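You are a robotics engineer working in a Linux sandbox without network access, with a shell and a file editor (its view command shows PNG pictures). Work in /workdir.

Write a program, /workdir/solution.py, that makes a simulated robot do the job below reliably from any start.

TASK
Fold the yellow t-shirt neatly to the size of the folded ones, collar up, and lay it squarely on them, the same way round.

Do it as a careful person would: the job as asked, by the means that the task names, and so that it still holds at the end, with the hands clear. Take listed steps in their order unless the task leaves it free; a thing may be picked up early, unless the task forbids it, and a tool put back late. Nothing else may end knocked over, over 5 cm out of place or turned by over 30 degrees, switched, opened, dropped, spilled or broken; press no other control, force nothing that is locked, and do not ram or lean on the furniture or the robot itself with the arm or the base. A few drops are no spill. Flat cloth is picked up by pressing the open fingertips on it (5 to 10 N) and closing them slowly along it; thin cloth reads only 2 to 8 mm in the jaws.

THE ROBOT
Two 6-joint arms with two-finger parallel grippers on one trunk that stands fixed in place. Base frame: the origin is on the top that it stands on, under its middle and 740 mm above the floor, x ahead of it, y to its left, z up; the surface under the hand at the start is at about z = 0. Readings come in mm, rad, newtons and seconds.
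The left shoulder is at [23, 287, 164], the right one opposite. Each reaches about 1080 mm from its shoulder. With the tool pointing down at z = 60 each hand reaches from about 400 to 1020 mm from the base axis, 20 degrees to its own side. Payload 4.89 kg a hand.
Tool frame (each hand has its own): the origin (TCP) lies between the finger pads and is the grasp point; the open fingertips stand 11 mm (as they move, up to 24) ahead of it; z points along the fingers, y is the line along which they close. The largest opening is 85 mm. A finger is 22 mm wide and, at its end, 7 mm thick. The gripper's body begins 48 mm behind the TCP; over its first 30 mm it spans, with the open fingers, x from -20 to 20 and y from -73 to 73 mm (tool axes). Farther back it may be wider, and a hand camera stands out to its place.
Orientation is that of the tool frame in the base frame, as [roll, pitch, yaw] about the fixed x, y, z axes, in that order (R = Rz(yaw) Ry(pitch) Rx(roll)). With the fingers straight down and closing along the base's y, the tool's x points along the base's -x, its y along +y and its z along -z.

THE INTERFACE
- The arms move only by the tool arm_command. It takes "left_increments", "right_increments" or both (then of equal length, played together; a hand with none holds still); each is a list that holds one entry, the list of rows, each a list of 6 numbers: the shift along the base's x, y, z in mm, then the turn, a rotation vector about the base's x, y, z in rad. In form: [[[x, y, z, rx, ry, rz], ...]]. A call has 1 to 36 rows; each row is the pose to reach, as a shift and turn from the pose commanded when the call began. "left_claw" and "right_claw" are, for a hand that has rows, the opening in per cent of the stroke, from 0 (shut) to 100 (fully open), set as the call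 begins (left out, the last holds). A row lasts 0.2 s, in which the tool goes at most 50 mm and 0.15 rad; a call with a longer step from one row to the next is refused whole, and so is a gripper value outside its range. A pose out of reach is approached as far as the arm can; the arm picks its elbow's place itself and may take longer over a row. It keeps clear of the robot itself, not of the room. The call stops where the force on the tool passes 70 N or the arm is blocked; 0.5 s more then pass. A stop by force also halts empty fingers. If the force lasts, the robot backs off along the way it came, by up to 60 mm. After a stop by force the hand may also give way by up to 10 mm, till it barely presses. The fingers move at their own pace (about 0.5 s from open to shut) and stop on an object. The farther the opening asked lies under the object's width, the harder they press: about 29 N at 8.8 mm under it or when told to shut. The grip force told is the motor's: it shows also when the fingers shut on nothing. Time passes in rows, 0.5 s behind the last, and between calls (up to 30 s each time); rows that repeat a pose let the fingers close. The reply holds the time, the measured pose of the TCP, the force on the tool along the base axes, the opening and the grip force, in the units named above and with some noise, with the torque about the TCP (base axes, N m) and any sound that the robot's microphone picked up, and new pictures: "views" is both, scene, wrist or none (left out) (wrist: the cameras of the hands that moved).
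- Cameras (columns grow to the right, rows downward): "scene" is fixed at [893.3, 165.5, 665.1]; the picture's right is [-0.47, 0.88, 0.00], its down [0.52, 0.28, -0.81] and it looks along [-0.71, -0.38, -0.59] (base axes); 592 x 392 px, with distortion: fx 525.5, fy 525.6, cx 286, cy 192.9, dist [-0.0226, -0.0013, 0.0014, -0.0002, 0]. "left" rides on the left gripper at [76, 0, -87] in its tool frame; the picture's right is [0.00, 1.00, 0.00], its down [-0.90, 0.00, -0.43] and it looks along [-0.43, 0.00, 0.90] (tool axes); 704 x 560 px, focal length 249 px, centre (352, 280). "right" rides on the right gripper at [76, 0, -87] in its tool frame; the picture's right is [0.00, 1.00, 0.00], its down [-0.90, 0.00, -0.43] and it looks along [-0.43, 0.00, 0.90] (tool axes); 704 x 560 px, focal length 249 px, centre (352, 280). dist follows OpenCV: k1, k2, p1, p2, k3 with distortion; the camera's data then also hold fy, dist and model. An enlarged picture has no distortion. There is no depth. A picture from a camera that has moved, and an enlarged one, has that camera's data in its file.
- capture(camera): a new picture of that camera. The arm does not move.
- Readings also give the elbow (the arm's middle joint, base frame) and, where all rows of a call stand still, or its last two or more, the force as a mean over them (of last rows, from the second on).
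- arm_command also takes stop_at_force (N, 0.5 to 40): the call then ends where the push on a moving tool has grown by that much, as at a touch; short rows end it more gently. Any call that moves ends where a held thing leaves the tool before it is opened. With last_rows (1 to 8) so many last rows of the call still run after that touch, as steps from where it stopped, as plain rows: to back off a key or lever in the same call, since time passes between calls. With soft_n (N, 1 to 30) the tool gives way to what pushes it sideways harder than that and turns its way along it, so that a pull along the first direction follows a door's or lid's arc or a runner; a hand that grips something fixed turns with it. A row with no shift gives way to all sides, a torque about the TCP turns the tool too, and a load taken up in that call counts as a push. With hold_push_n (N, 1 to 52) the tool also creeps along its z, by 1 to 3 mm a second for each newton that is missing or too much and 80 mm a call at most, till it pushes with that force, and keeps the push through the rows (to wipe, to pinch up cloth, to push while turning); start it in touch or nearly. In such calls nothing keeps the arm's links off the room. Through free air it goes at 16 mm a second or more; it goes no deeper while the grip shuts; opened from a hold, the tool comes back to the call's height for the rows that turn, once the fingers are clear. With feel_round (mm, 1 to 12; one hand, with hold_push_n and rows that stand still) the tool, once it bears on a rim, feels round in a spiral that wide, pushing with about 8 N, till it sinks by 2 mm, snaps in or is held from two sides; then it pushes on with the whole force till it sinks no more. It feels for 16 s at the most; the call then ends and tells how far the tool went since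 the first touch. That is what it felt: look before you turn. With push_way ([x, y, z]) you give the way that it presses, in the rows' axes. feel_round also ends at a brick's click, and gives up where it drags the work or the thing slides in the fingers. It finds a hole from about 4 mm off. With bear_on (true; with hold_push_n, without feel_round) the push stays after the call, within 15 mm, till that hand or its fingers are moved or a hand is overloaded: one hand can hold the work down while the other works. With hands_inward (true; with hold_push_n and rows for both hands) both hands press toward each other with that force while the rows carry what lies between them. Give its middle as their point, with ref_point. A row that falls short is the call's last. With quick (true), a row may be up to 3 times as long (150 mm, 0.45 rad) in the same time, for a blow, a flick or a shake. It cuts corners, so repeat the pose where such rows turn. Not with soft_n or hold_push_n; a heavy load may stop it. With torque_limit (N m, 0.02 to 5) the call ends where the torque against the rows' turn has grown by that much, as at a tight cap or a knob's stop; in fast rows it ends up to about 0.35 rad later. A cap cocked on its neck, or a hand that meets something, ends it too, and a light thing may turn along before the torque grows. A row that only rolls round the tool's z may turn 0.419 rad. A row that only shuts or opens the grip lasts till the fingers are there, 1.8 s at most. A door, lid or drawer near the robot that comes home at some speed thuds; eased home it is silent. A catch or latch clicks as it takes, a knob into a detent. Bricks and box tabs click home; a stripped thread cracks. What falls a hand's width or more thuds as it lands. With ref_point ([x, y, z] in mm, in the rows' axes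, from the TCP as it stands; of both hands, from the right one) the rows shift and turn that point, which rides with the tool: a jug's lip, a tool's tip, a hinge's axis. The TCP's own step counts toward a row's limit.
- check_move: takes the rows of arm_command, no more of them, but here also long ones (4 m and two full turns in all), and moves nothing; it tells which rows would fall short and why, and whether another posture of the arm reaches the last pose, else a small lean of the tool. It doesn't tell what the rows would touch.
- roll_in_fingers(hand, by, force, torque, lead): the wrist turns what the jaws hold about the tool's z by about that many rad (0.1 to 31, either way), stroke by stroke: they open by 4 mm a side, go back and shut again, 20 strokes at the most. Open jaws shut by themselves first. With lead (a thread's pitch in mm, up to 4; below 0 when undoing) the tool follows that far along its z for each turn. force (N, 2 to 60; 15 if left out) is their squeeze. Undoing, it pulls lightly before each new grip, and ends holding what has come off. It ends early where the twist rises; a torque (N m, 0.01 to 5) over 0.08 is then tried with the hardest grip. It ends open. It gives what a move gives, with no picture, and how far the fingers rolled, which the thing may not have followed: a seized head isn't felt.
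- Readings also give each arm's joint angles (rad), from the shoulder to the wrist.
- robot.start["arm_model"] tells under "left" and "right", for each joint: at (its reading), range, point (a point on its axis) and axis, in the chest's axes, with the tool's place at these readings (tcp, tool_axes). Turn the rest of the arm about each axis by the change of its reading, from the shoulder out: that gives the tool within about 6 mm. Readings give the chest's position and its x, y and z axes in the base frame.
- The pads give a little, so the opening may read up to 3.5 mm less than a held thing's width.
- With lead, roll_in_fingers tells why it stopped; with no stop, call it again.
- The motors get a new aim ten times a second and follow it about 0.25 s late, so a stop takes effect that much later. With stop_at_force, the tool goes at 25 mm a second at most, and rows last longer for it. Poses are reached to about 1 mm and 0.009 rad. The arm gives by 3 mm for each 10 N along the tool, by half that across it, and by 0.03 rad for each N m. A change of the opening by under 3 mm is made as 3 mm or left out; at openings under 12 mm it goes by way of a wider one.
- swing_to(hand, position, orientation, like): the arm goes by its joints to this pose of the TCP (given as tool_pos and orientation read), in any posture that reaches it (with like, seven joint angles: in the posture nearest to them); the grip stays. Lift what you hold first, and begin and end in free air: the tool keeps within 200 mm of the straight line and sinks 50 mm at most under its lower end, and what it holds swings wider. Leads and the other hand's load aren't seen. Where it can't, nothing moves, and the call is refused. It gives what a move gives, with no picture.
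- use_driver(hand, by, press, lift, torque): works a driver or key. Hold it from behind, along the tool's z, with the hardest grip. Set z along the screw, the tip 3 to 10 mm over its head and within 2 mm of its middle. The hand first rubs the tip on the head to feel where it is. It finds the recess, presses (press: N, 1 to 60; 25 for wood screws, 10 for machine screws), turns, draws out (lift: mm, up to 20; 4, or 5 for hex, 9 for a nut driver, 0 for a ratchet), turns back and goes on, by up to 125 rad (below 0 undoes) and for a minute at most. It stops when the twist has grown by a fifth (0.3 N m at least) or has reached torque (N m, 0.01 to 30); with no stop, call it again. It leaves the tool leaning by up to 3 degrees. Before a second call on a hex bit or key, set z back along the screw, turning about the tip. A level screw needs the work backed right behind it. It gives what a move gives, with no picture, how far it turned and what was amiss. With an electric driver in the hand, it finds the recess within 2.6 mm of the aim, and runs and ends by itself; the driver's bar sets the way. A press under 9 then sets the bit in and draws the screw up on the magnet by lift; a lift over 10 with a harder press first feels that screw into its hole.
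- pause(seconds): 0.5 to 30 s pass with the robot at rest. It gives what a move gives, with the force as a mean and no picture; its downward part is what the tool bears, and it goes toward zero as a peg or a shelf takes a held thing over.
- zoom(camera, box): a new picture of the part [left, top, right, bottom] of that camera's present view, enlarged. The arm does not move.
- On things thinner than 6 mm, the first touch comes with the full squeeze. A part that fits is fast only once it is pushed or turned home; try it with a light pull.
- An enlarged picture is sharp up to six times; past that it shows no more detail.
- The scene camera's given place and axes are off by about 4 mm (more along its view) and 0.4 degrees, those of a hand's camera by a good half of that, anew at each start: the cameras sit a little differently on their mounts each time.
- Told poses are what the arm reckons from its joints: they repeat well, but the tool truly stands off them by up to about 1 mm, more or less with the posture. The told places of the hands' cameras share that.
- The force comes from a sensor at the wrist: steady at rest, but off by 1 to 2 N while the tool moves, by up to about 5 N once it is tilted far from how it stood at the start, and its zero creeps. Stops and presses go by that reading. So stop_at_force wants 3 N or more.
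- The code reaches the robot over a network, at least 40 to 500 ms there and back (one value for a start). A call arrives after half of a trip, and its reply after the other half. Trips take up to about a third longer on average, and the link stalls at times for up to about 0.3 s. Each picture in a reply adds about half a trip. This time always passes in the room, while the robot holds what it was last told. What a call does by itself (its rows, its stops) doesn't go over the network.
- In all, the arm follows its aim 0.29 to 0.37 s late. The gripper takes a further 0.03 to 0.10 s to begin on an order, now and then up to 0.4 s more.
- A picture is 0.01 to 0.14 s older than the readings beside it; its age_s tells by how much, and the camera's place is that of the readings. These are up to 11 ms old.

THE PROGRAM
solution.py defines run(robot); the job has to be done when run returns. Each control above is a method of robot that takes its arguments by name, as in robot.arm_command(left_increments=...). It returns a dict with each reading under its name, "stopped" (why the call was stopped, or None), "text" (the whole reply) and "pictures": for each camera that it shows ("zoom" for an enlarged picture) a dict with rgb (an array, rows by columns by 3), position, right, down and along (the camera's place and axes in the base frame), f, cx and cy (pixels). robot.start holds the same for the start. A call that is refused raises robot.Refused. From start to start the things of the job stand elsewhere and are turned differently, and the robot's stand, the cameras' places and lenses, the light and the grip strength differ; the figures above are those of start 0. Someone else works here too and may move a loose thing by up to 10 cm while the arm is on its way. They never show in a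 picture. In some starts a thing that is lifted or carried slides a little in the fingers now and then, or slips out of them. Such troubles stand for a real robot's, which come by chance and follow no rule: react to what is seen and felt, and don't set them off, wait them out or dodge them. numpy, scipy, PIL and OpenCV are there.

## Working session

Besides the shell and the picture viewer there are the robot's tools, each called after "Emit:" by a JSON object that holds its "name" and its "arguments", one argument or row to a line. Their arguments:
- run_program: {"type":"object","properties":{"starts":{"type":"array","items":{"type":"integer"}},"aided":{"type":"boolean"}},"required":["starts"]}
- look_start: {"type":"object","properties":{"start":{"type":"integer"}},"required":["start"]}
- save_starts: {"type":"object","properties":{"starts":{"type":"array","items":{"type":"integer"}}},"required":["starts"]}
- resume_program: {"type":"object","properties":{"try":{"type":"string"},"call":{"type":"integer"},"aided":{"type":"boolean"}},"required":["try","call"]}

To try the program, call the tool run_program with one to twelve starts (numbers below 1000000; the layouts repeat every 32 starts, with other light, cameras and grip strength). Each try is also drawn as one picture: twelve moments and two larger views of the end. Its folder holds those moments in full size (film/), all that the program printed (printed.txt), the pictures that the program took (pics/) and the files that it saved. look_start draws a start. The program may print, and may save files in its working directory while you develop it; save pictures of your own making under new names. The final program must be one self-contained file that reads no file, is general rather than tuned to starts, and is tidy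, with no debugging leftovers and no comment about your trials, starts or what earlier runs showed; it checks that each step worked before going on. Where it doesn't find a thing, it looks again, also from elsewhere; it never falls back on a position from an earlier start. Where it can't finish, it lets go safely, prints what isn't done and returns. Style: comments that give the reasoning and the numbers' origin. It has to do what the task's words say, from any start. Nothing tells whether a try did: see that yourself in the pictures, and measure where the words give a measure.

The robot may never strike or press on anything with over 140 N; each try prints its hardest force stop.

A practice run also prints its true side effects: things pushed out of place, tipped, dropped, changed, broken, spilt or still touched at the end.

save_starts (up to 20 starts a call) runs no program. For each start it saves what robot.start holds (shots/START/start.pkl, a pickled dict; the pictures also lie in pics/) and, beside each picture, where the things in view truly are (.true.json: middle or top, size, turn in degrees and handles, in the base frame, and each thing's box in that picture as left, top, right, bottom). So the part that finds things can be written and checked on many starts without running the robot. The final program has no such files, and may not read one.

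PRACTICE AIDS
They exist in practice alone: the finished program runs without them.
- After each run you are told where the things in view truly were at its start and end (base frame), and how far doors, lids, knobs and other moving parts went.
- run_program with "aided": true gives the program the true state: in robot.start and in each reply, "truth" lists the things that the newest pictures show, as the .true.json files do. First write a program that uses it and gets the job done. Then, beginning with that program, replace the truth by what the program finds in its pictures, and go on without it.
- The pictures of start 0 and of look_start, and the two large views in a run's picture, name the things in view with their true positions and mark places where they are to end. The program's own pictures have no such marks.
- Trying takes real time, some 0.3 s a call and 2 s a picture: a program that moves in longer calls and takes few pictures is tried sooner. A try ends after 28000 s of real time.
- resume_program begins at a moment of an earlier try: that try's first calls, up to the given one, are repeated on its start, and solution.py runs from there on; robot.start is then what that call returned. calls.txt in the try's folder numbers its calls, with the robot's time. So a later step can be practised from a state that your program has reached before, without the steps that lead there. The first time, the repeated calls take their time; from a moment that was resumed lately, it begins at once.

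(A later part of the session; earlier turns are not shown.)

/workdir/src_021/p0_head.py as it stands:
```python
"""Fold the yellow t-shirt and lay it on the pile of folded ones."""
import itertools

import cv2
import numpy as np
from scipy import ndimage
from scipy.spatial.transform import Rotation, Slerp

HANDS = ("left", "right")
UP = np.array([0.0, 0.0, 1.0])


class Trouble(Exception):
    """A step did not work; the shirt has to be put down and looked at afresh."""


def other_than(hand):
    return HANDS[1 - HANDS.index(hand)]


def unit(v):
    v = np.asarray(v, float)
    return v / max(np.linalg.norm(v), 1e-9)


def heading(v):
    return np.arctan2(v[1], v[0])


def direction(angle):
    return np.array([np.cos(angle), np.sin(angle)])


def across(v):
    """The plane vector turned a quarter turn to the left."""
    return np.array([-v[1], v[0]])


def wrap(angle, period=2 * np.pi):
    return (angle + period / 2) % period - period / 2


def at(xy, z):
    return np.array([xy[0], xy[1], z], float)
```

```bash
cd /workdir; ls; ps aux | grep -c fake.py; cat tmp/all0.txt tmp/all1.txt | cut -c1-200 | tail -50; wc -l src/*.py
```

```text
dev
pics
runs
shots
solution.py
src
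src_020
src_021
src_022
src_old1
start0
tmp
2
0 AB 17s sim 163 ['222', '105'] cost 0.4 0.4 1.1 0.1 0.8 1.2 ['@ result off=[-1, 11, 1, 2] u=[[-93, 94], [-93, 93], [-93, 9']
2 AB 34s sim 153 ['222', '239'] cost 0.4 0.1 0.1 0.2 0.9 1.1 ['@ result off=[-1, 11, 1, 2] u=[[-93, 93], [-93, 93], [-93, 9']
4 AB 33s sim 153 ['222', '270'] cost 0.4 0.4 0.1 0.5 0.7 X 1.5 ['@ result off=[-1, 11, 1, 2] u=[[-93, 93], [-93, 93], [-93, 9']
6 AB 101s sim 145 ['27', '0'] cost 0.6 0.4 0.0 0.0 0.2 1.5 ['']
8 AB 14s sim 166 ['222', '74'] cost 0.6 0.4 0.4 0.0 1.2 1.4 ['@ result off=[0, 11, 1, 1] u=[[-93, 92], [-94, 93], [-93, 92']
10 AB 28s sim 153 ['222', '120'] cost 0.4 0.4 0.3 0.1 0.4 0.7 ['@ result off=[-1, 11, 0, 2] u=[[-94, 93], [-94, 93], [-93, 9']
12 AB 275s sim 135 ['147', '284', '0', '0'] cost 0.3 0.0 0.4 0.4 0.4 ['@ trouble why=the shirt does not come to lie flat cpu=272']
14 AB 27s sim 170 ['162', '285'] cost 0.7 0.4 0.3 0.3 1.2 1.1 ['@ result off=[-1, 12, 0, 2] u=[[-93, 93], [-93, 93], [-94, 9']
16 AB 30s sim 170 ['222', '74'] cost 0.6 0.3 0.4 0.0 1.1 1.1 ['@ result off=[0, 11, 0, 2] u=[[-94, 93], [-93, 94], [-93, 93']
18 AB 19s sim 157 ['222', '120'] cost 0.4 0.3 0.3 0.1 0.4 0.7 ['@ result off=[-1, 11, 1, 2] u=[[-93, 93], [-93, 93], [-93, 9']
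1 AB 20s sim 161 ['222', '89'] cost 0.5 0.3 0.4 0.0 0.7 1.1 ['@ result off=[0, 11, 0, 3] u=[[-94, 93], [-94, 94], [-93, 93']
3 AB 45s sim 167 ['222', '74'] cost 0.4 0.3 0.4 0.0 1.1 1.8 ['@ result off=[-1, 12, 1, 2] u=[[-92, 92], [-93, 93], [-93, 9']
5 AB 30s sim 163 ['207', '270'] cost 0.9 0.3 0.1 0.4 0.7 X 1.5 ['@ result off=[-1, 11, 1, 2] u=[[-93, 93], [-94, 92], [-93, 9']
7 AB 12s sim 163 ['222', '74'] cost 0.4 0.4 0.1 0.0 1.0 1.1 ['@ result off=[-1, 11, 1, 2] u=[[-93, 93], [-93, 93], [-94, 9']
9 AB 17s sim 165 ['222', '105'] cost 0.4 0.4 1.1 0.1 0.8 1.1 ['@ result off=[-1, 11, 1, 2] u=[[-93, 93], [-93, 93], [-94, 9']
11 AB 45s sim 155 ['222', '270'] cost 0.6 0.4 0.1 0.5 0.7 0.9 ['@ result off=[-1, 11, 1, 2] u=[[-94, 93], [-94, 94], [-93, 9']
13 AB 16s sim 168 ['222', '74'] cost 0.4 0.3 0.5 0.0 0.8 0.4 ['@ result off=[-1, 11, 1, 2] u=[[-92, 93], [-93, 93], [-93, 9']
15 AB 26s sim 162 ['222', '89'] cost 0.4 0.1 0.6 0.0 0.7 0.9 ['@ result off=[-1, 11, 1, 2] u=[[-93, 93], [-93, 93], [-94, 9']
17 AB 23s sim 163 ['222', '105'] cost 0.4 0.6 0.4 0.1 0.9 0.9 ['@ result off=[-1, 12, 1, 2] u=[[-94, 93], [-93, 93], [-93, 9']
19 AB 15s sim 160 ['222', '105'] cost 0.4 0.4 0.4 0.2 0.7 1.1 ['@ result off=[0, 11, 0, 1] u=[[-92, 93], [-94, 93], [-93, 93']
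21 AB 71s sim 155 ['222', '239'] cost 0.8 0.4 0.1 0.6 0.9 X 1.1 ['@ result off=[-1, 11, 1, 2] u=[[-92, 93], [-93, 94], [-92, 9']
23 AB 30s sim 160 ['222', '285'] cost 0.9 0.3 0.0 0.3 0.8 1.1 ['@ result off=[0, 11, 1, 2] u=[[-93, 93], [-93, 93], [-93, 93']
25 AB 12s sim 159 ['222', '74'] cost 0.4 0.3 0.4 0.0 1.1 0.7 ['@ result off=[-1, 11, 1, 2] u=[[-93, 93], [-93, 93], [-93, 9']
27 AB 39s sim 152 ['222', '270'] cost 0.4 0.1 0.0 0.6 0.6 1.3 ['@ result off=[-1, 12, 1, 1] u=[[-93, 93], [-92, 94], [-94, 9']
29 AB 14s sim 160 ['222', '89'] cost 0.6 0.4 0.4 0.0 0.9 1.1 ['@ result off=[-1, 11, 1, 2] u=[[-93, 93], [-93, 93], [-94, 9']
31 AB 12s sim 164 ['222', '105'] cost 0.4 0.6 0.4 0.1 0.9 0.9 ['@ result off=[-1, 10, 1, 2] u=[[-93, 93], [-93, 94], [-93, 9']
   61 src/p0_head.py
  435 src/p1_arm.py
  247 src/p2_see.py
  134 src/p3_room.py
  507 src/p4_job.py
 1384 total
```

```bash
cd /workdir; cat src/p0_head.py src/p1_arm.py
```

```text
"""Fold the yellow t-shirt and lay it on the pile of folded ones."""
import heapq
import itertools

import cv2
import numpy as np
from scipy import ndimage
from scipy.spatial.transform import Rotation, Slerp

HANDS = ("left", "right")
UP = np.array([0.0, 0.0, 1.0])


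class Trouble(Exception):
    """A step did not work; the shirt has to be put down and looked at afresh."""


def other_than(hand):
    return HANDS[1 - HANDS.index(hand)]


def unit(v):
    v = np.asarray(v, float)
    return v / max(np.linalg.norm(v), 1e-9)


def heading(v):
    return np.arctan2(v[1], v[0])


def direction(angle):
    return np.array([np.cos(angle), np.sin(angle)])


def across(v):
    """The plane vector turned a quarter turn to the left."""
    return np.array([-v[1], v[0]])


def wrap(angle, period=2 * np.pi):
    return (angle + period / 2) % period - period / 2


def cheapest(trials):
    """Each trial yields ever more exact costs, the last with a result, or gives up. Only the one
    that looks cheapest so far is worked on, since exact costs take long to find."""
    queue = [(-np.inf, number, None) for number in range(len(trials))]
    while queue:
        _, number, result = heapq.heappop(queue)
        if result is not None:
            return result
        cost, result = next(trials[number], (np.inf, None))
        if cost < np.inf:
            heapq.heappush(queue, (cost, number, result))
    return None


def at(xy, z):
    return np.array([xy[0], xy[1], z], float)


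# ---------------------------------------------------------------- the arms

# Shut fingertips stand 24 mm ahead of the TCP. Every place in this program is that of the
# fingertips, so that the tool can lean without moving the cloth that it holds.
TIP = 24.0
FINGERS_DOWN = np.diag([-1.0, 1.0, -1.0])
# Link lengths and sideways offsets in mm, read off arm_model.
UPPER_ARM, FOREARM, WRIST_LINK, TOOL_LINK = 425.0, 392.0, 100.0, 242.0
SHOULDER_OFFSET, ELBOW_OFFSET, WRIST_OFFSET = 138.0, 7.0, 134.0
# The robot's own mast as balls (x, y, z, radius): foot, bracket, and the pole that leans back.
MAST = np.array([[0, 0, 20, 55], [58, 0, 105, 35], [0, 0, 105, 42], [-60, 0, 105, 42]]
                + [[-0.215 * (z - 110), 0, z, 34] for z in range(150, 800, 45)], float)
CLEARANCE = 12.0  # kept between a link and anything else, on top of the rounded-up radii
LEAST_GAP = 5.0  # what will do in a tight spot
OWN_MARGIN = 32.0  # the robot itself stops a hand so far short of its own shoulder
LEANS = np.array([[0.0, 0.0]] + [np.radians(size) * direction(turn)
                                 for size in (8, 16, 24, 32, 40, 50, 62)
                                 for turn in np.arange(12) * np.pi / 6])


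def tool_axes(yaw, leans):
    """Tool frames for fingers down, turned by yaw and then leant by level rotation vectors."""
    leans = np.atleast_2d(leans)
    lean = Rotation.from_rotvec(np.c_[leans, np.zeros(len(leans))])
    return (lean * Rotation.from_rotvec(yaw * UP)).as_matrix() @ FINGERS_DOWN


class Arm:
    """The links of one arm as a chain of balls, for any number of tool poses at once."""

    # Link, the places of its balls along it, and their radius (housings rounded up).
    LINKS = (("base", (0, 0.5), 70), ("shoulder", (0, 0.5, 1), 63),
             ("upper", (0.15, 0.3, 0.45, 0.6, 0.75, 0.9), 52), ("elbow", (0, 0.5, 1), 62),
             ("fore", (0.15, 0.3, 0.45, 0.6, 0.75, 0.9), 46), ("wrist1", (0, 0.5, 1), 46),
             ("wrist2", (0, 0.5), 46), ("tool", (0, 0.33, 0.67, 1), 44),
             ("camera", (1,), 28), ("jaws", (0, 1), 30), ("fingers", (0, 1), 20))
    NAMES = np.array([name for name, places, _ in LINKS for _ in places])
    RADII = np.array([radius for _, places, radius in LINKS for _ in places], float)
    ROOT = np.isin(NAMES, ("base", "shoulder", "upper"))
    HAND = np.isin(NAMES, ("tool", "camera", "jaws", "fingers"))
    # The robot keeps the other arm farther from the large links than from the small ones.
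    GUARDED = RADII + np.select([HAND, NAMES == "wrist2", np.isin(NAMES, ("fore", "wrist1"))], [0, 3, 15], 28)

    def __init__(self, hand, start):
        self.mirror = 1.0 if hand == "right" else -1.0
        self.base = np.array(start["arm_model"][hand]["point"][0]) + start["chest position"]

    def balls(self, tip, axes, yaw=None):
        """Ball centres for each pose, and how far (mm) the pose is inside the arm's range.
        The yaw, where it is given, tells which way round the last joint got there."""
        z = axes[:, :, 2]
        tcp = tip - TIP * z
        wrist3 = tcp - TOOL_LINK * z
        out = wrist3 - self.base
        radius = np.hypot(out[:, 0], out[:, 1])
        swing = np.arctan2(out[:, 1], out[:, 0]) - self.mirror * np.arcsin(
            WRIST_OFFSET / np.maximum(radius, WRIST_OFFSET))
        ahead = np.stack([np.cos(swing), np.sin(swing), 0 * swing], 1)
        inward = self.mirror * np.cross(UP, ahead)
        link = self.mirror * np.cross(z, inward)
        link /= np.maximum(np.linalg.norm(link, axis=1, keepdims=True), 1e-6)
        wrist2 = wrist3 - WRIST_LINK * link
        wrist1 = wrist2 - (WRIST_OFFSET - ELBOW_OFFSET) * inward
        far, high = ((wrist1 - self.base) * ahead).sum(1), wrist1[:, 2] - self.base[2]
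        span = np.maximum(np.hypot(far, high), 1.0)
        rise = np.arctan2(high, far) + np.arccos(np.clip(
            (UPPER_ARM ** 2 + span ** 2 - FOREARM ** 2) / (2 * UPPER_ARM * span), -1, 1))
        elbow = self.base + UPPER_ARM * (np.cos(rise)[:, None] * ahead + np.sin(rise)[:, None] * UP)
        base = np.broadcast_to(self.base, tcp.shape)
        jaw, finger = 42 * axes[:, :, 1], 14 * axes[:, :, 1]
        ends = {"base": (base - 130 * UP, base), "shoulder": (base, base + 150 * inward),
                "upper": (base + SHOULDER_OFFSET * inward, elbow + SHOULDER_OFFSET * inward),
                "elbow": (elbow + 150 * inward, elbow), "fore": (elbow, wrist1),
                "wrist1": (wrist1 - 15 * inward, wrist2), "wrist2": (wrist2 - 15 * link, wrist3),
                "tool": (wrist3 - 15 * z, tcp - 100 * z),
                "camera": (tcp, tcp + 76 * axes[:, :, 0] - 92 * z),
                "jaws": (tcp - 55 * z - jaw, tcp - 55 * z + jaw),
                "fingers": (tcp - finger, tcp + finger)}
        centres = np.stack([ends[name][0] + place * (ends[name][1] - ends[name][0])
                            for name, places, _ in self.LINKS for place in places], 1)
        # The last joint turns 175 degrees either way from where the camera faces the wrist.
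        twist = np.arctan2((axes[:, :, 1] * link).sum(1), -(axes[:, :, 0] * link).sum(1))
        if yaw is not None:
            twist = swing - yaw + wrap(twist - swing + yaw)
        room = np.min([UPPER_ARM + FOREARM - span, span - 130, radius - WRIST_OFFSET - 25,
                       300 * (np.radians(170) - np.abs(twist))], 0)
        return centres, room

    def clearance(self, tip, axes, yaw, walls, others):
        """Least gap (mm) of each pose to the walls, the table, the mast, itself and the other arm."""
        centres, room = self.balls(tip, axes, yaw)
        moving = centres[:, self.NAMES != "base"]
        radii = self.RADII[self.NAMES != "base", None]
        gaps = [room, (moving[:, :, :2] - radii - walls[0]).min((1, 2)),
                (walls[1] - radii - moving[:, :, :2]).min((1, 2))]
        raised = ~np.isin(self.NAMES, ("base", "fingers"))
        gaps.append((centres[:, raised, 2] - self.RADII[raised]).min(1))
        gaps.append(ball_gap(centres, self.RADII, MAST[None, :, :3], MAST[:, 3]))
        if others is not None:
            gaps.append(ball_gap(centres, self.GUARDED, others, self.GUARDED))
        for outer, inner, keep in ((self.HAND | (self.NAMES == "wrist2"), self.ROOT, OWN_MARGIN),
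                                   (self.HAND, self.NAMES == "fore", 0)):
            gaps.append(ball_gap(centres[:, outer], self.RADII[outer],
                                 centres[:, inner], self.RADII[inner]) - keep)
        return np.min(gaps, 0)


def ball_gap(a, radii_a, b, radii_b):
    """Least gap between two sets of balls, for each pose."""
    squares = (a * a).sum(2)[:, :, None] + (b * b).sum(2)[:, None] - 2 * a @ b.transpose(0, 2, 1)
    return (np.sqrt(np.maximum(squares, 0)) - radii_a[:, None] - radii_b).min((1, 2))


class Pose:
    """Where the fingertips are to be. Unless a lean is given, the planner picks the one nearest to
    the wish that clears the room; "level" keeps both fingertips at one height, as a pinch needs."""

    def __init__(self, tip, yaw, lean=None, wish=(0.0, 0.0)):
        self.tip, self.yaw, self.lean = np.asarray(tip, float), float(yaw), lean
        self.wish = np.asarray(wish, float)

    def leans(self):
        if self.lean is None:
            return np.r_[[self.wish], LEANS]
        if isinstance(self.lean, str):
            return self.wish + np.radians(np.arange(-40, 41, 4))[:, None] * across(direction(self.yaw))
        return np.atleast_2d(self.lean)

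    def leaning(self, lean):
        """The pose with its lean settled. The corner of a leaning fingertip stands lower."""
        lift = 9 * np.sin(np.linalg.norm(lean)) if isinstance(self.lean, str) else 0
        return Pose(self.tip + lift * UP, self.yaw, lean, self.wish)

    def axes(self):
        return tool_axes(self.yaw, self.lean)[0]


def parked(hand):
    """Ahead of the hand's own shoulder, high enough to be out of the other hand's way."""
    return Pose((450, 340 if hand == "left" else -340, 330), 0)


def between(a, b, k, together):
    """The poses a share k of the way from a to b. Hands that carry something together swing
    round each other as they turn."""
    tips = {hand: a[hand].tip + k * (b[hand].tip - a[hand].tip) for hand in a}
    if together and len(a) == 2:
        turn = (b["left"].yaw - a["left"].yaw) * UP
        first, last = (ends["left"].tip - ends["right"].tip for ends in (a, b))
        half = (Rotation.from_rotvec(k * turn).apply((1 - k) * first)
                + Rotation.from_rotvec((k - 1) * turn).apply(k * last)) / 2
        middle = (tips["left"] + tips["right"]) / 2
        tips = {"left": middle + half, "right": middle - half}
    return {hand: Pose(tips[hand], a[hand].yaw + k * (b[hand].yaw - a[hand].yaw),
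                       wish=a[hand].wish + k * (b[hand].wish - a[hand].wish)) for hand in a}


def resampled(way, counts):
    """Tips, tool frames and yaws along a way, with each leg cut into so many even steps."""
    marks = np.concatenate([[0]] + [i + np.arange(1, n + 1) / n for i, n in enumerate(counts)])
    values = np.array([np.r_[pose.tip, pose.yaw] for pose in way])
    values = np.stack([np.interp(marks, range(len(way)), column) for column in values.T], 1)
    turns = Slerp(range(len(way)), Rotation.from_matrix([pose.axes() for pose in way]))
    return values[:, :3], turns(marks).as_matrix(), values[:, 3]


def crossed(ways):
    """Whether the left hand ever gets more than 25 degrees round to the right of the right one."""
    return len(ways) == 2 and any(unit(a.tip - b.tip)[1] < -0.42
                                  for a, b in zip(ways["left"], ways["right"]))


class Plan:
    """Ways with their leans chosen and points put between, and the least gap (mm) along them."""

    def __init__(self, ways, given, gap):
        self.ways, self.given, self.gap = ways, given, gap
        strain = max(np.linalg.norm(p.lean - p.wish) for way in ways.values() for p in way[1:])
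        self.cost = strain + 0.1 * max(CLEARANCE + 4 - gap, 0)

    def part(self, first, last=None):
        """The stretch that leads to the given points number `first` to `last`, counted from 0."""
        begin, end = self.given[first], self.given[-1 if last is None else last + 1]
        return {hand: way[begin + 1:end + 1] for hand, way in self.ways.items()}

    def back(self, last, first):
        """The stretch that leads back from the given point number `last` to number `first`."""
        begin, end = self.given[first + 1], self.given[last + 1]
        return {hand: way[begin:end + 1][::-1] for hand, way in self.ways.items()}

    def shifted(self, shifts):
        """The plan with some of its given points moved; shifts maps their numbers to vectors."""
        shifts = np.array([shifts.get(i, np.zeros(3)) for i in range(-1, len(self.given) - 1)])
        shifts = np.stack([np.interp(range(self.given[-1] + 1), self.given, column) for column in shifts.T], 1)
        return Plan({hand: [Pose(p.tip + shift, p.yaw, p.lean, p.wish) for p, shift in zip(way, shifts)]
                     for hand, way in self.ways.items()}, self.given, self.gap)


class Planner:
    """Chooses the tool's lean along a way so that no link meets a wall or the other arm."""

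    def __init__(self, start, walls):
        self.arms = {hand: Arm(hand, start) for hand in HANDS}
        self.walls, self.known = walls, {}

    def balls(self, hand, pose):
        return self.arms[hand].balls(pose.tip[None], pose.axes()[None])[0]

    def gaps(self, hand, pose, others=None):
        leans = pose.leans()
        tips = np.tile(pose.tip, (len(leans), 1))
        return self.arms[hand].clearance(tips, tool_axes(pose.yaw, leans), pose.yaw, self.walls, others)

    def _lean_along(self, hand, poses, others):
        """Dynamic programming over the way: little lean, changing slowly, always clear."""
        total, last, back, gaps = None, None, [], []
        for pose, balls in zip(poses, others):
            leans = pose.leans()
            gaps.append(self.gaps(hand, pose, balls))
            cost = np.linalg.norm(leans - pose.wish, axis=1)
            cost += 0.3 * np.maximum(CLEARANCE + 6 - gaps[-1], 0)
            if total is None:
                total = cost
            else:
                step = total + 8 * (((leans - pose.wish)[:, None] - last) ** 2).sum(2)
                back.append(step.argmin(1))
                total = cost + step.min(1)
            last = leans - pose.wish
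        picks = [int(total.argmin())]
        for table in reversed(back):
            picks.insert(0, int(table[picks[0]]))
        chosen = [p.leaning(p.leans()[i]) for p, i in zip(poses, picks)]
        return chosen, [g[i] for g, i in zip(gaps, picks)]

    def _postures(self, hand, pose):
        """The easiest postures for a pose rounded to 16 mm and 15 degrees: costs and balls."""
        cell, turn = np.round(pose.tip / 16), round(pose.yaw / (np.pi / 12)) % 12
        key = (hand, *cell, turn, pose.lean is None)
            leans = Pose(pose.tip, turn * np.pi / 12, pose.lean).leans()
            axes = np.concatenate([tool_axes(t * np.pi / 12, leans) for t in (turn, turn + 12)])
            tips = np.tile(16 * cell, (len(axes), 1))
            gaps = self.arms[hand].clearance(tips, axes, None, self.walls, None)
            costs = np.tile(np.linalg.norm(leans, axis=1), 2) + 0.05 * np.maximum(20 - gaps, 0)
            best = np.argsort(costs)[:24]
            self.known[key] = costs[best], self.arms[hand].balls(tips[best], axes[best])[0]

    def awkwardness(self, options, limit):
        """A quick guess at the cost of the best of these two-handed ways, about the lean in rad
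        that it needs, for sifting many places. Anything past the limit counts as the limit."""
        for ways in options:
            worst = 0.0
            for left, right in zip(ways["left"][::-1], ways["right"][::-1]):
                costs, balls = self._postures("right", right)
                least = limit
                for cost, own in zip(*self._postures("left", left)):
                    if max(cost, costs[0], worst) >= least:
                        break
                    gaps = ball_gap(balls, Arm.GUARDED, own[None], Arm.GUARDED)
                    least = min(least, (np.maximum(cost, costs) + 0.05 * np.maximum(20 - gaps, 0)).min())
                worst = max(worst, least)
                if worst >= limit:
                    break
            limit = worst
        return limit

    def best_plan(self, options, together=()):
        """The easiest of these ways, with each gripper either way round; None if none is clear.
        The hands begin at the first poses, and one that has no way stays parked."""
        tries = []
        for ways in options:
            turned = {hand: self._either_way(hand, way) for hand, way in ways.items()}
            for picks in itertools.product(*turned.values()):
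                tries.append((sum(guess for guess, _ in picks), dict(zip(ways, (w for _, w in picks)))))
        best = None
        for _, ways in sorted(tries, key=lambda entry: entry[0])[:6]:
            plan = self.plan({h: ways[h][:1] + ways[h] if h in ways else [parked(h).leaning(np.zeros(2))]
                              for h in HANDS}, together)
            if plan.gap >= LEAST_GAP and (best is None or plan.cost < best.cost):
                best = plan
            if best and best.cost < 0.45:
                break
        return best

    def _either_way(self, hand, way):
        """The way with the gripper turned by each half turn that its last joint allows."""
        middle, found = (-0.5 if hand == "left" else 0.5), []
        for turn in np.pi * np.arange(-3, 4):
            twist = max(abs(p.yaw + turn - middle) for p in way)
            if twist < 3.3:
                poses = [Pose(p.tip, p.yaw + turn, p.lean, p.wish) for p in way]
                gap = min(self.gaps(hand, p).max() for p in poses)
                if gap >= LEAST_GAP:
                    found.append((twist + 0.1 * max(20 - gap, 0), poses))
        return found

    def plan(self, ways, together=()):
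        """ways: for each hand a list of poses, all of one length, or one pose for a hand at rest.
        together: the numbers of the points to which both hands carry something."""
        moving = [hand for hand in ways if len(ways[hand]) > 1]
        dense, given = {hand: [ways[hand][0]] for hand in moving}, [0]
        for i in range(len(ways[moving[0]]) - 1):
            a, b = ({hand: ways[hand][i + step] for hand in moving} for step in (0, 1))
            # Steps short enough not to jump an obstacle, or the gap in the last joint's range.
            count = int(np.ceil(max(max(np.linalg.norm(b[h].tip - a[h].tip) / 95,
                                        abs(b[h].yaw - a[h].yaw) / 0.36, 1) for h in moving)))
            for poses in [between(a, b, k / count, i in together) for k in range(1, count)] + [b]:
                for hand in moving:
                    dense[hand].append(poses[hand])
            given.append(given[-1] + count)
        resting = {hand: self.balls(hand, ways[hand][0]) for hand in ways if hand not in moving}
        plan = self._settle(dense, given, resting, moving)
        if len(moving) > 1 and plan.gap < CLEARANCE:
            plan = min(plan, self._settle(dense, given, resting, moving[::-1]), key=lambda p: p.cost)
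        return plan

    def _settle(self, dense, given, resting, order):
        """With two hands on the move, each gives way to the other in turn."""
        balls = {hand: [resting.get(hand)] * (given[-1] + 1) for hand in HANDS}
        chosen, gaps = dict.fromkeys(dense), {}
        for turn, hand in enumerate(order * len(order)):
            chosen[hand], gaps[hand] = self._lean_along(hand, dense[hand], balls[other_than(hand)])
            balls[hand] = [self.balls(hand, pose) for pose in chosen[hand]]
            if turn == 1 and min(min(g) for g in gaps.values()) >= CLEARANCE + 6:
                break
        # The verdict takes in the poses halfway between, where a quick change of lean may cut a corner.
        tracks = {hand: resampled(way, [2] * given[-1]) for hand, way in chosen.items()}
        balls = {**resting, **{hand: self.arms[hand].balls(*track)[0] for hand, track in tracks.items()}}
        gaps = np.min([self.arms[hand].clearance(*track, self.walls, balls[other_than(hand)])
                       for hand, track in tracks.items()], 0)
        # A way may begin in a tight spot, as long as it gets no tighter and soon leaves it.
        gaps[1:5] += max(CLEARANCE - gaps[0], 0)
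        return Plan(chosen, given, gaps[1:].min())


class Hands:
    """Moves the arms along planned ways and keeps the newest readings."""

    def __init__(self, robot, walls):
        self.robot, self.reply = robot, robot.start
        self.planner = Planner(robot.start, walls)

    def pose(self, hand):
        axes = Rotation.from_euler("xyz", self.reply[hand + "_orientation"]).as_matrix()
        z = axes[:, 2]
        pivot = np.cross(-UP, z)
        lean = unit(pivot) * np.arctan2(np.linalg.norm(pivot), -z[2])
        y = Rotation.from_rotvec(-lean).apply(axes[:, 1])
        # The first and the last joint tell how many whole turns belong to the yaw.
        joints = self.reply[hand + "_joint angles"]
        rough = self.planner.arms[hand].mirror * (joints[0] - joints[-1])
        yaw = rough + wrap(heading(y) - np.pi / 2 - rough)
        return Pose(self.reply[hand + "_tool_pos"] + TIP * z, yaw, lean[:2], lean[:2])

    def holds(self, hand):
        """Shut on nothing the jaws read 0.0 mm, on cloth 0.8 to 9 mm."""
        return 0.3 < self.reply[hand + "_opening"] < 16

    def plan(self, ways):
        return self.planner.plan({h: [self.pose(h)] + list(ways.get(h, [])) for h in HANDS})

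    def command(self, rows, opening=None, **options):
        for hand in rows:
            options[hand + "_increments"] = [np.asarray(rows[hand]).tolist()]
            if opening is not None:
                options[hand + "_claw"] = min(opening / 0.85, 100.0)
        try:
            self.reply = self.robot.arm_command(**options)
        except self.robot.Refused as why:
            # A call may be broken off halfway, so the arms' places have to be read again.
            self.reply = self.robot.pause(seconds=0.5)
            return str(why)
        return self.reply["stopped"]

    def move(self, ways, step=48.0, opening=None, **options):
        """Follow the ways at `step` mm a row. Returns why the robot stopped short, or None."""
        plan = self.plan(ways)
        if plan.gap < 0:
            plan = self.plan({hand: [Pose(p.tip, p.yaw, None, p.wish) for p in way]
                              for hand, way in ways.items()})
        if plan.gap < 0:
            raise Trouble("the arms have no room for a move")
        counts = 1
        for way in plan.ways.values():
            shifts = np.linalg.norm(np.diff([pose.tip for pose in way], axis=0), axis=1)
            frames = Rotation.from_matrix([pose.axes() for pose in way])
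            turns = (frames[1:] * frames[:-1].inv()).magnitude()
            counts = np.max(np.broadcast_arrays(counts, shifts / step, turns / 0.14,
                                                (shifts + TIP * turns) / 49), 0)
        tracks = {hand: resampled(way, np.ceil(counts).astype(int)) for hand, way in plan.ways.items()}
        for first in range(0, int(np.ceil(counts).sum()), 36):
            rows, ends = {}, {}
            for hand, track in tracks.items():
                tips, axes, _ = (values[first:first + 37] for values in track)
                tcps = tips - TIP * axes[:, :, 2]
                rows[hand] = np.c_[tcps[1:] - tcps[0], Rotation.from_matrix(axes[1:] @ axes[0].T).as_rotvec()]
                ends[hand] = tips[-1]
            stopped = self.command(rows, opening, **options)
            if stopped or any(np.linalg.norm(self.pose(hand).tip - tip) > 20 for hand, tip in ends.items()):
                return stopped or "an arm fell short"
        return None

    def travel(self, goals):
        """Take both empty hands up from the table and to poses: at once if there is room, or else
        one after the other by way of their own sides."""
        now = {hand: self.pose(hand) for hand in HANDS}
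        if all(np.linalg.norm(now[hand].tip - goals[hand].tip) < 5 for hand in HANDS):
            return
        routes = []
        for rise in (110, 50):
            ups = {hand: Pose(at(p.tip, max(p.tip[2], min(p.tip[2] + rise, 200))), p.yaw)
                   for hand, p in now.items()}
            outs = {hand: Pose((max(p.tip[0], 340), *p.tip[1:]), p.yaw) for hand, p in ups.items()}
            routes.append({hand: [ups[hand], goals[hand]] for hand in HANDS})
            routes.append({hand: [ups[hand], outs[hand], goals[hand]] for hand in HANDS})
            for first, second in (HANDS, HANDS[::-1]):
                leave = {hand: [outs[hand], Pose(parked(hand).tip, now[hand].yaw)] for hand in HANDS}
                routes.append({first: [ups[first], *leave[first], *[parked(first)] * 2, goals[first]],
                               second: [ups[second]] * 3 + leave[second] + [goals[second]]})
        best = None
        for ways in routes:
            plan = self.plan(ways)
            if best is None or (plan.gap < LEAST_GAP, plan.cost) < (best.gap < LEAST_GAP, best.cost):
                best = plan
            if best.gap >= CLEARANCE and best.cost < 1:
                break
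        stopped = self.move(best.part(0), opening=40)
        if stopped:
            raise Trouble(f"a move went wrong: {stopped}")

    def stay(self, hands, rows=1, opening=None, **options):
        return self.command({hand: np.zeros((rows, 6)) for hand in hands}, opening, **options)
```

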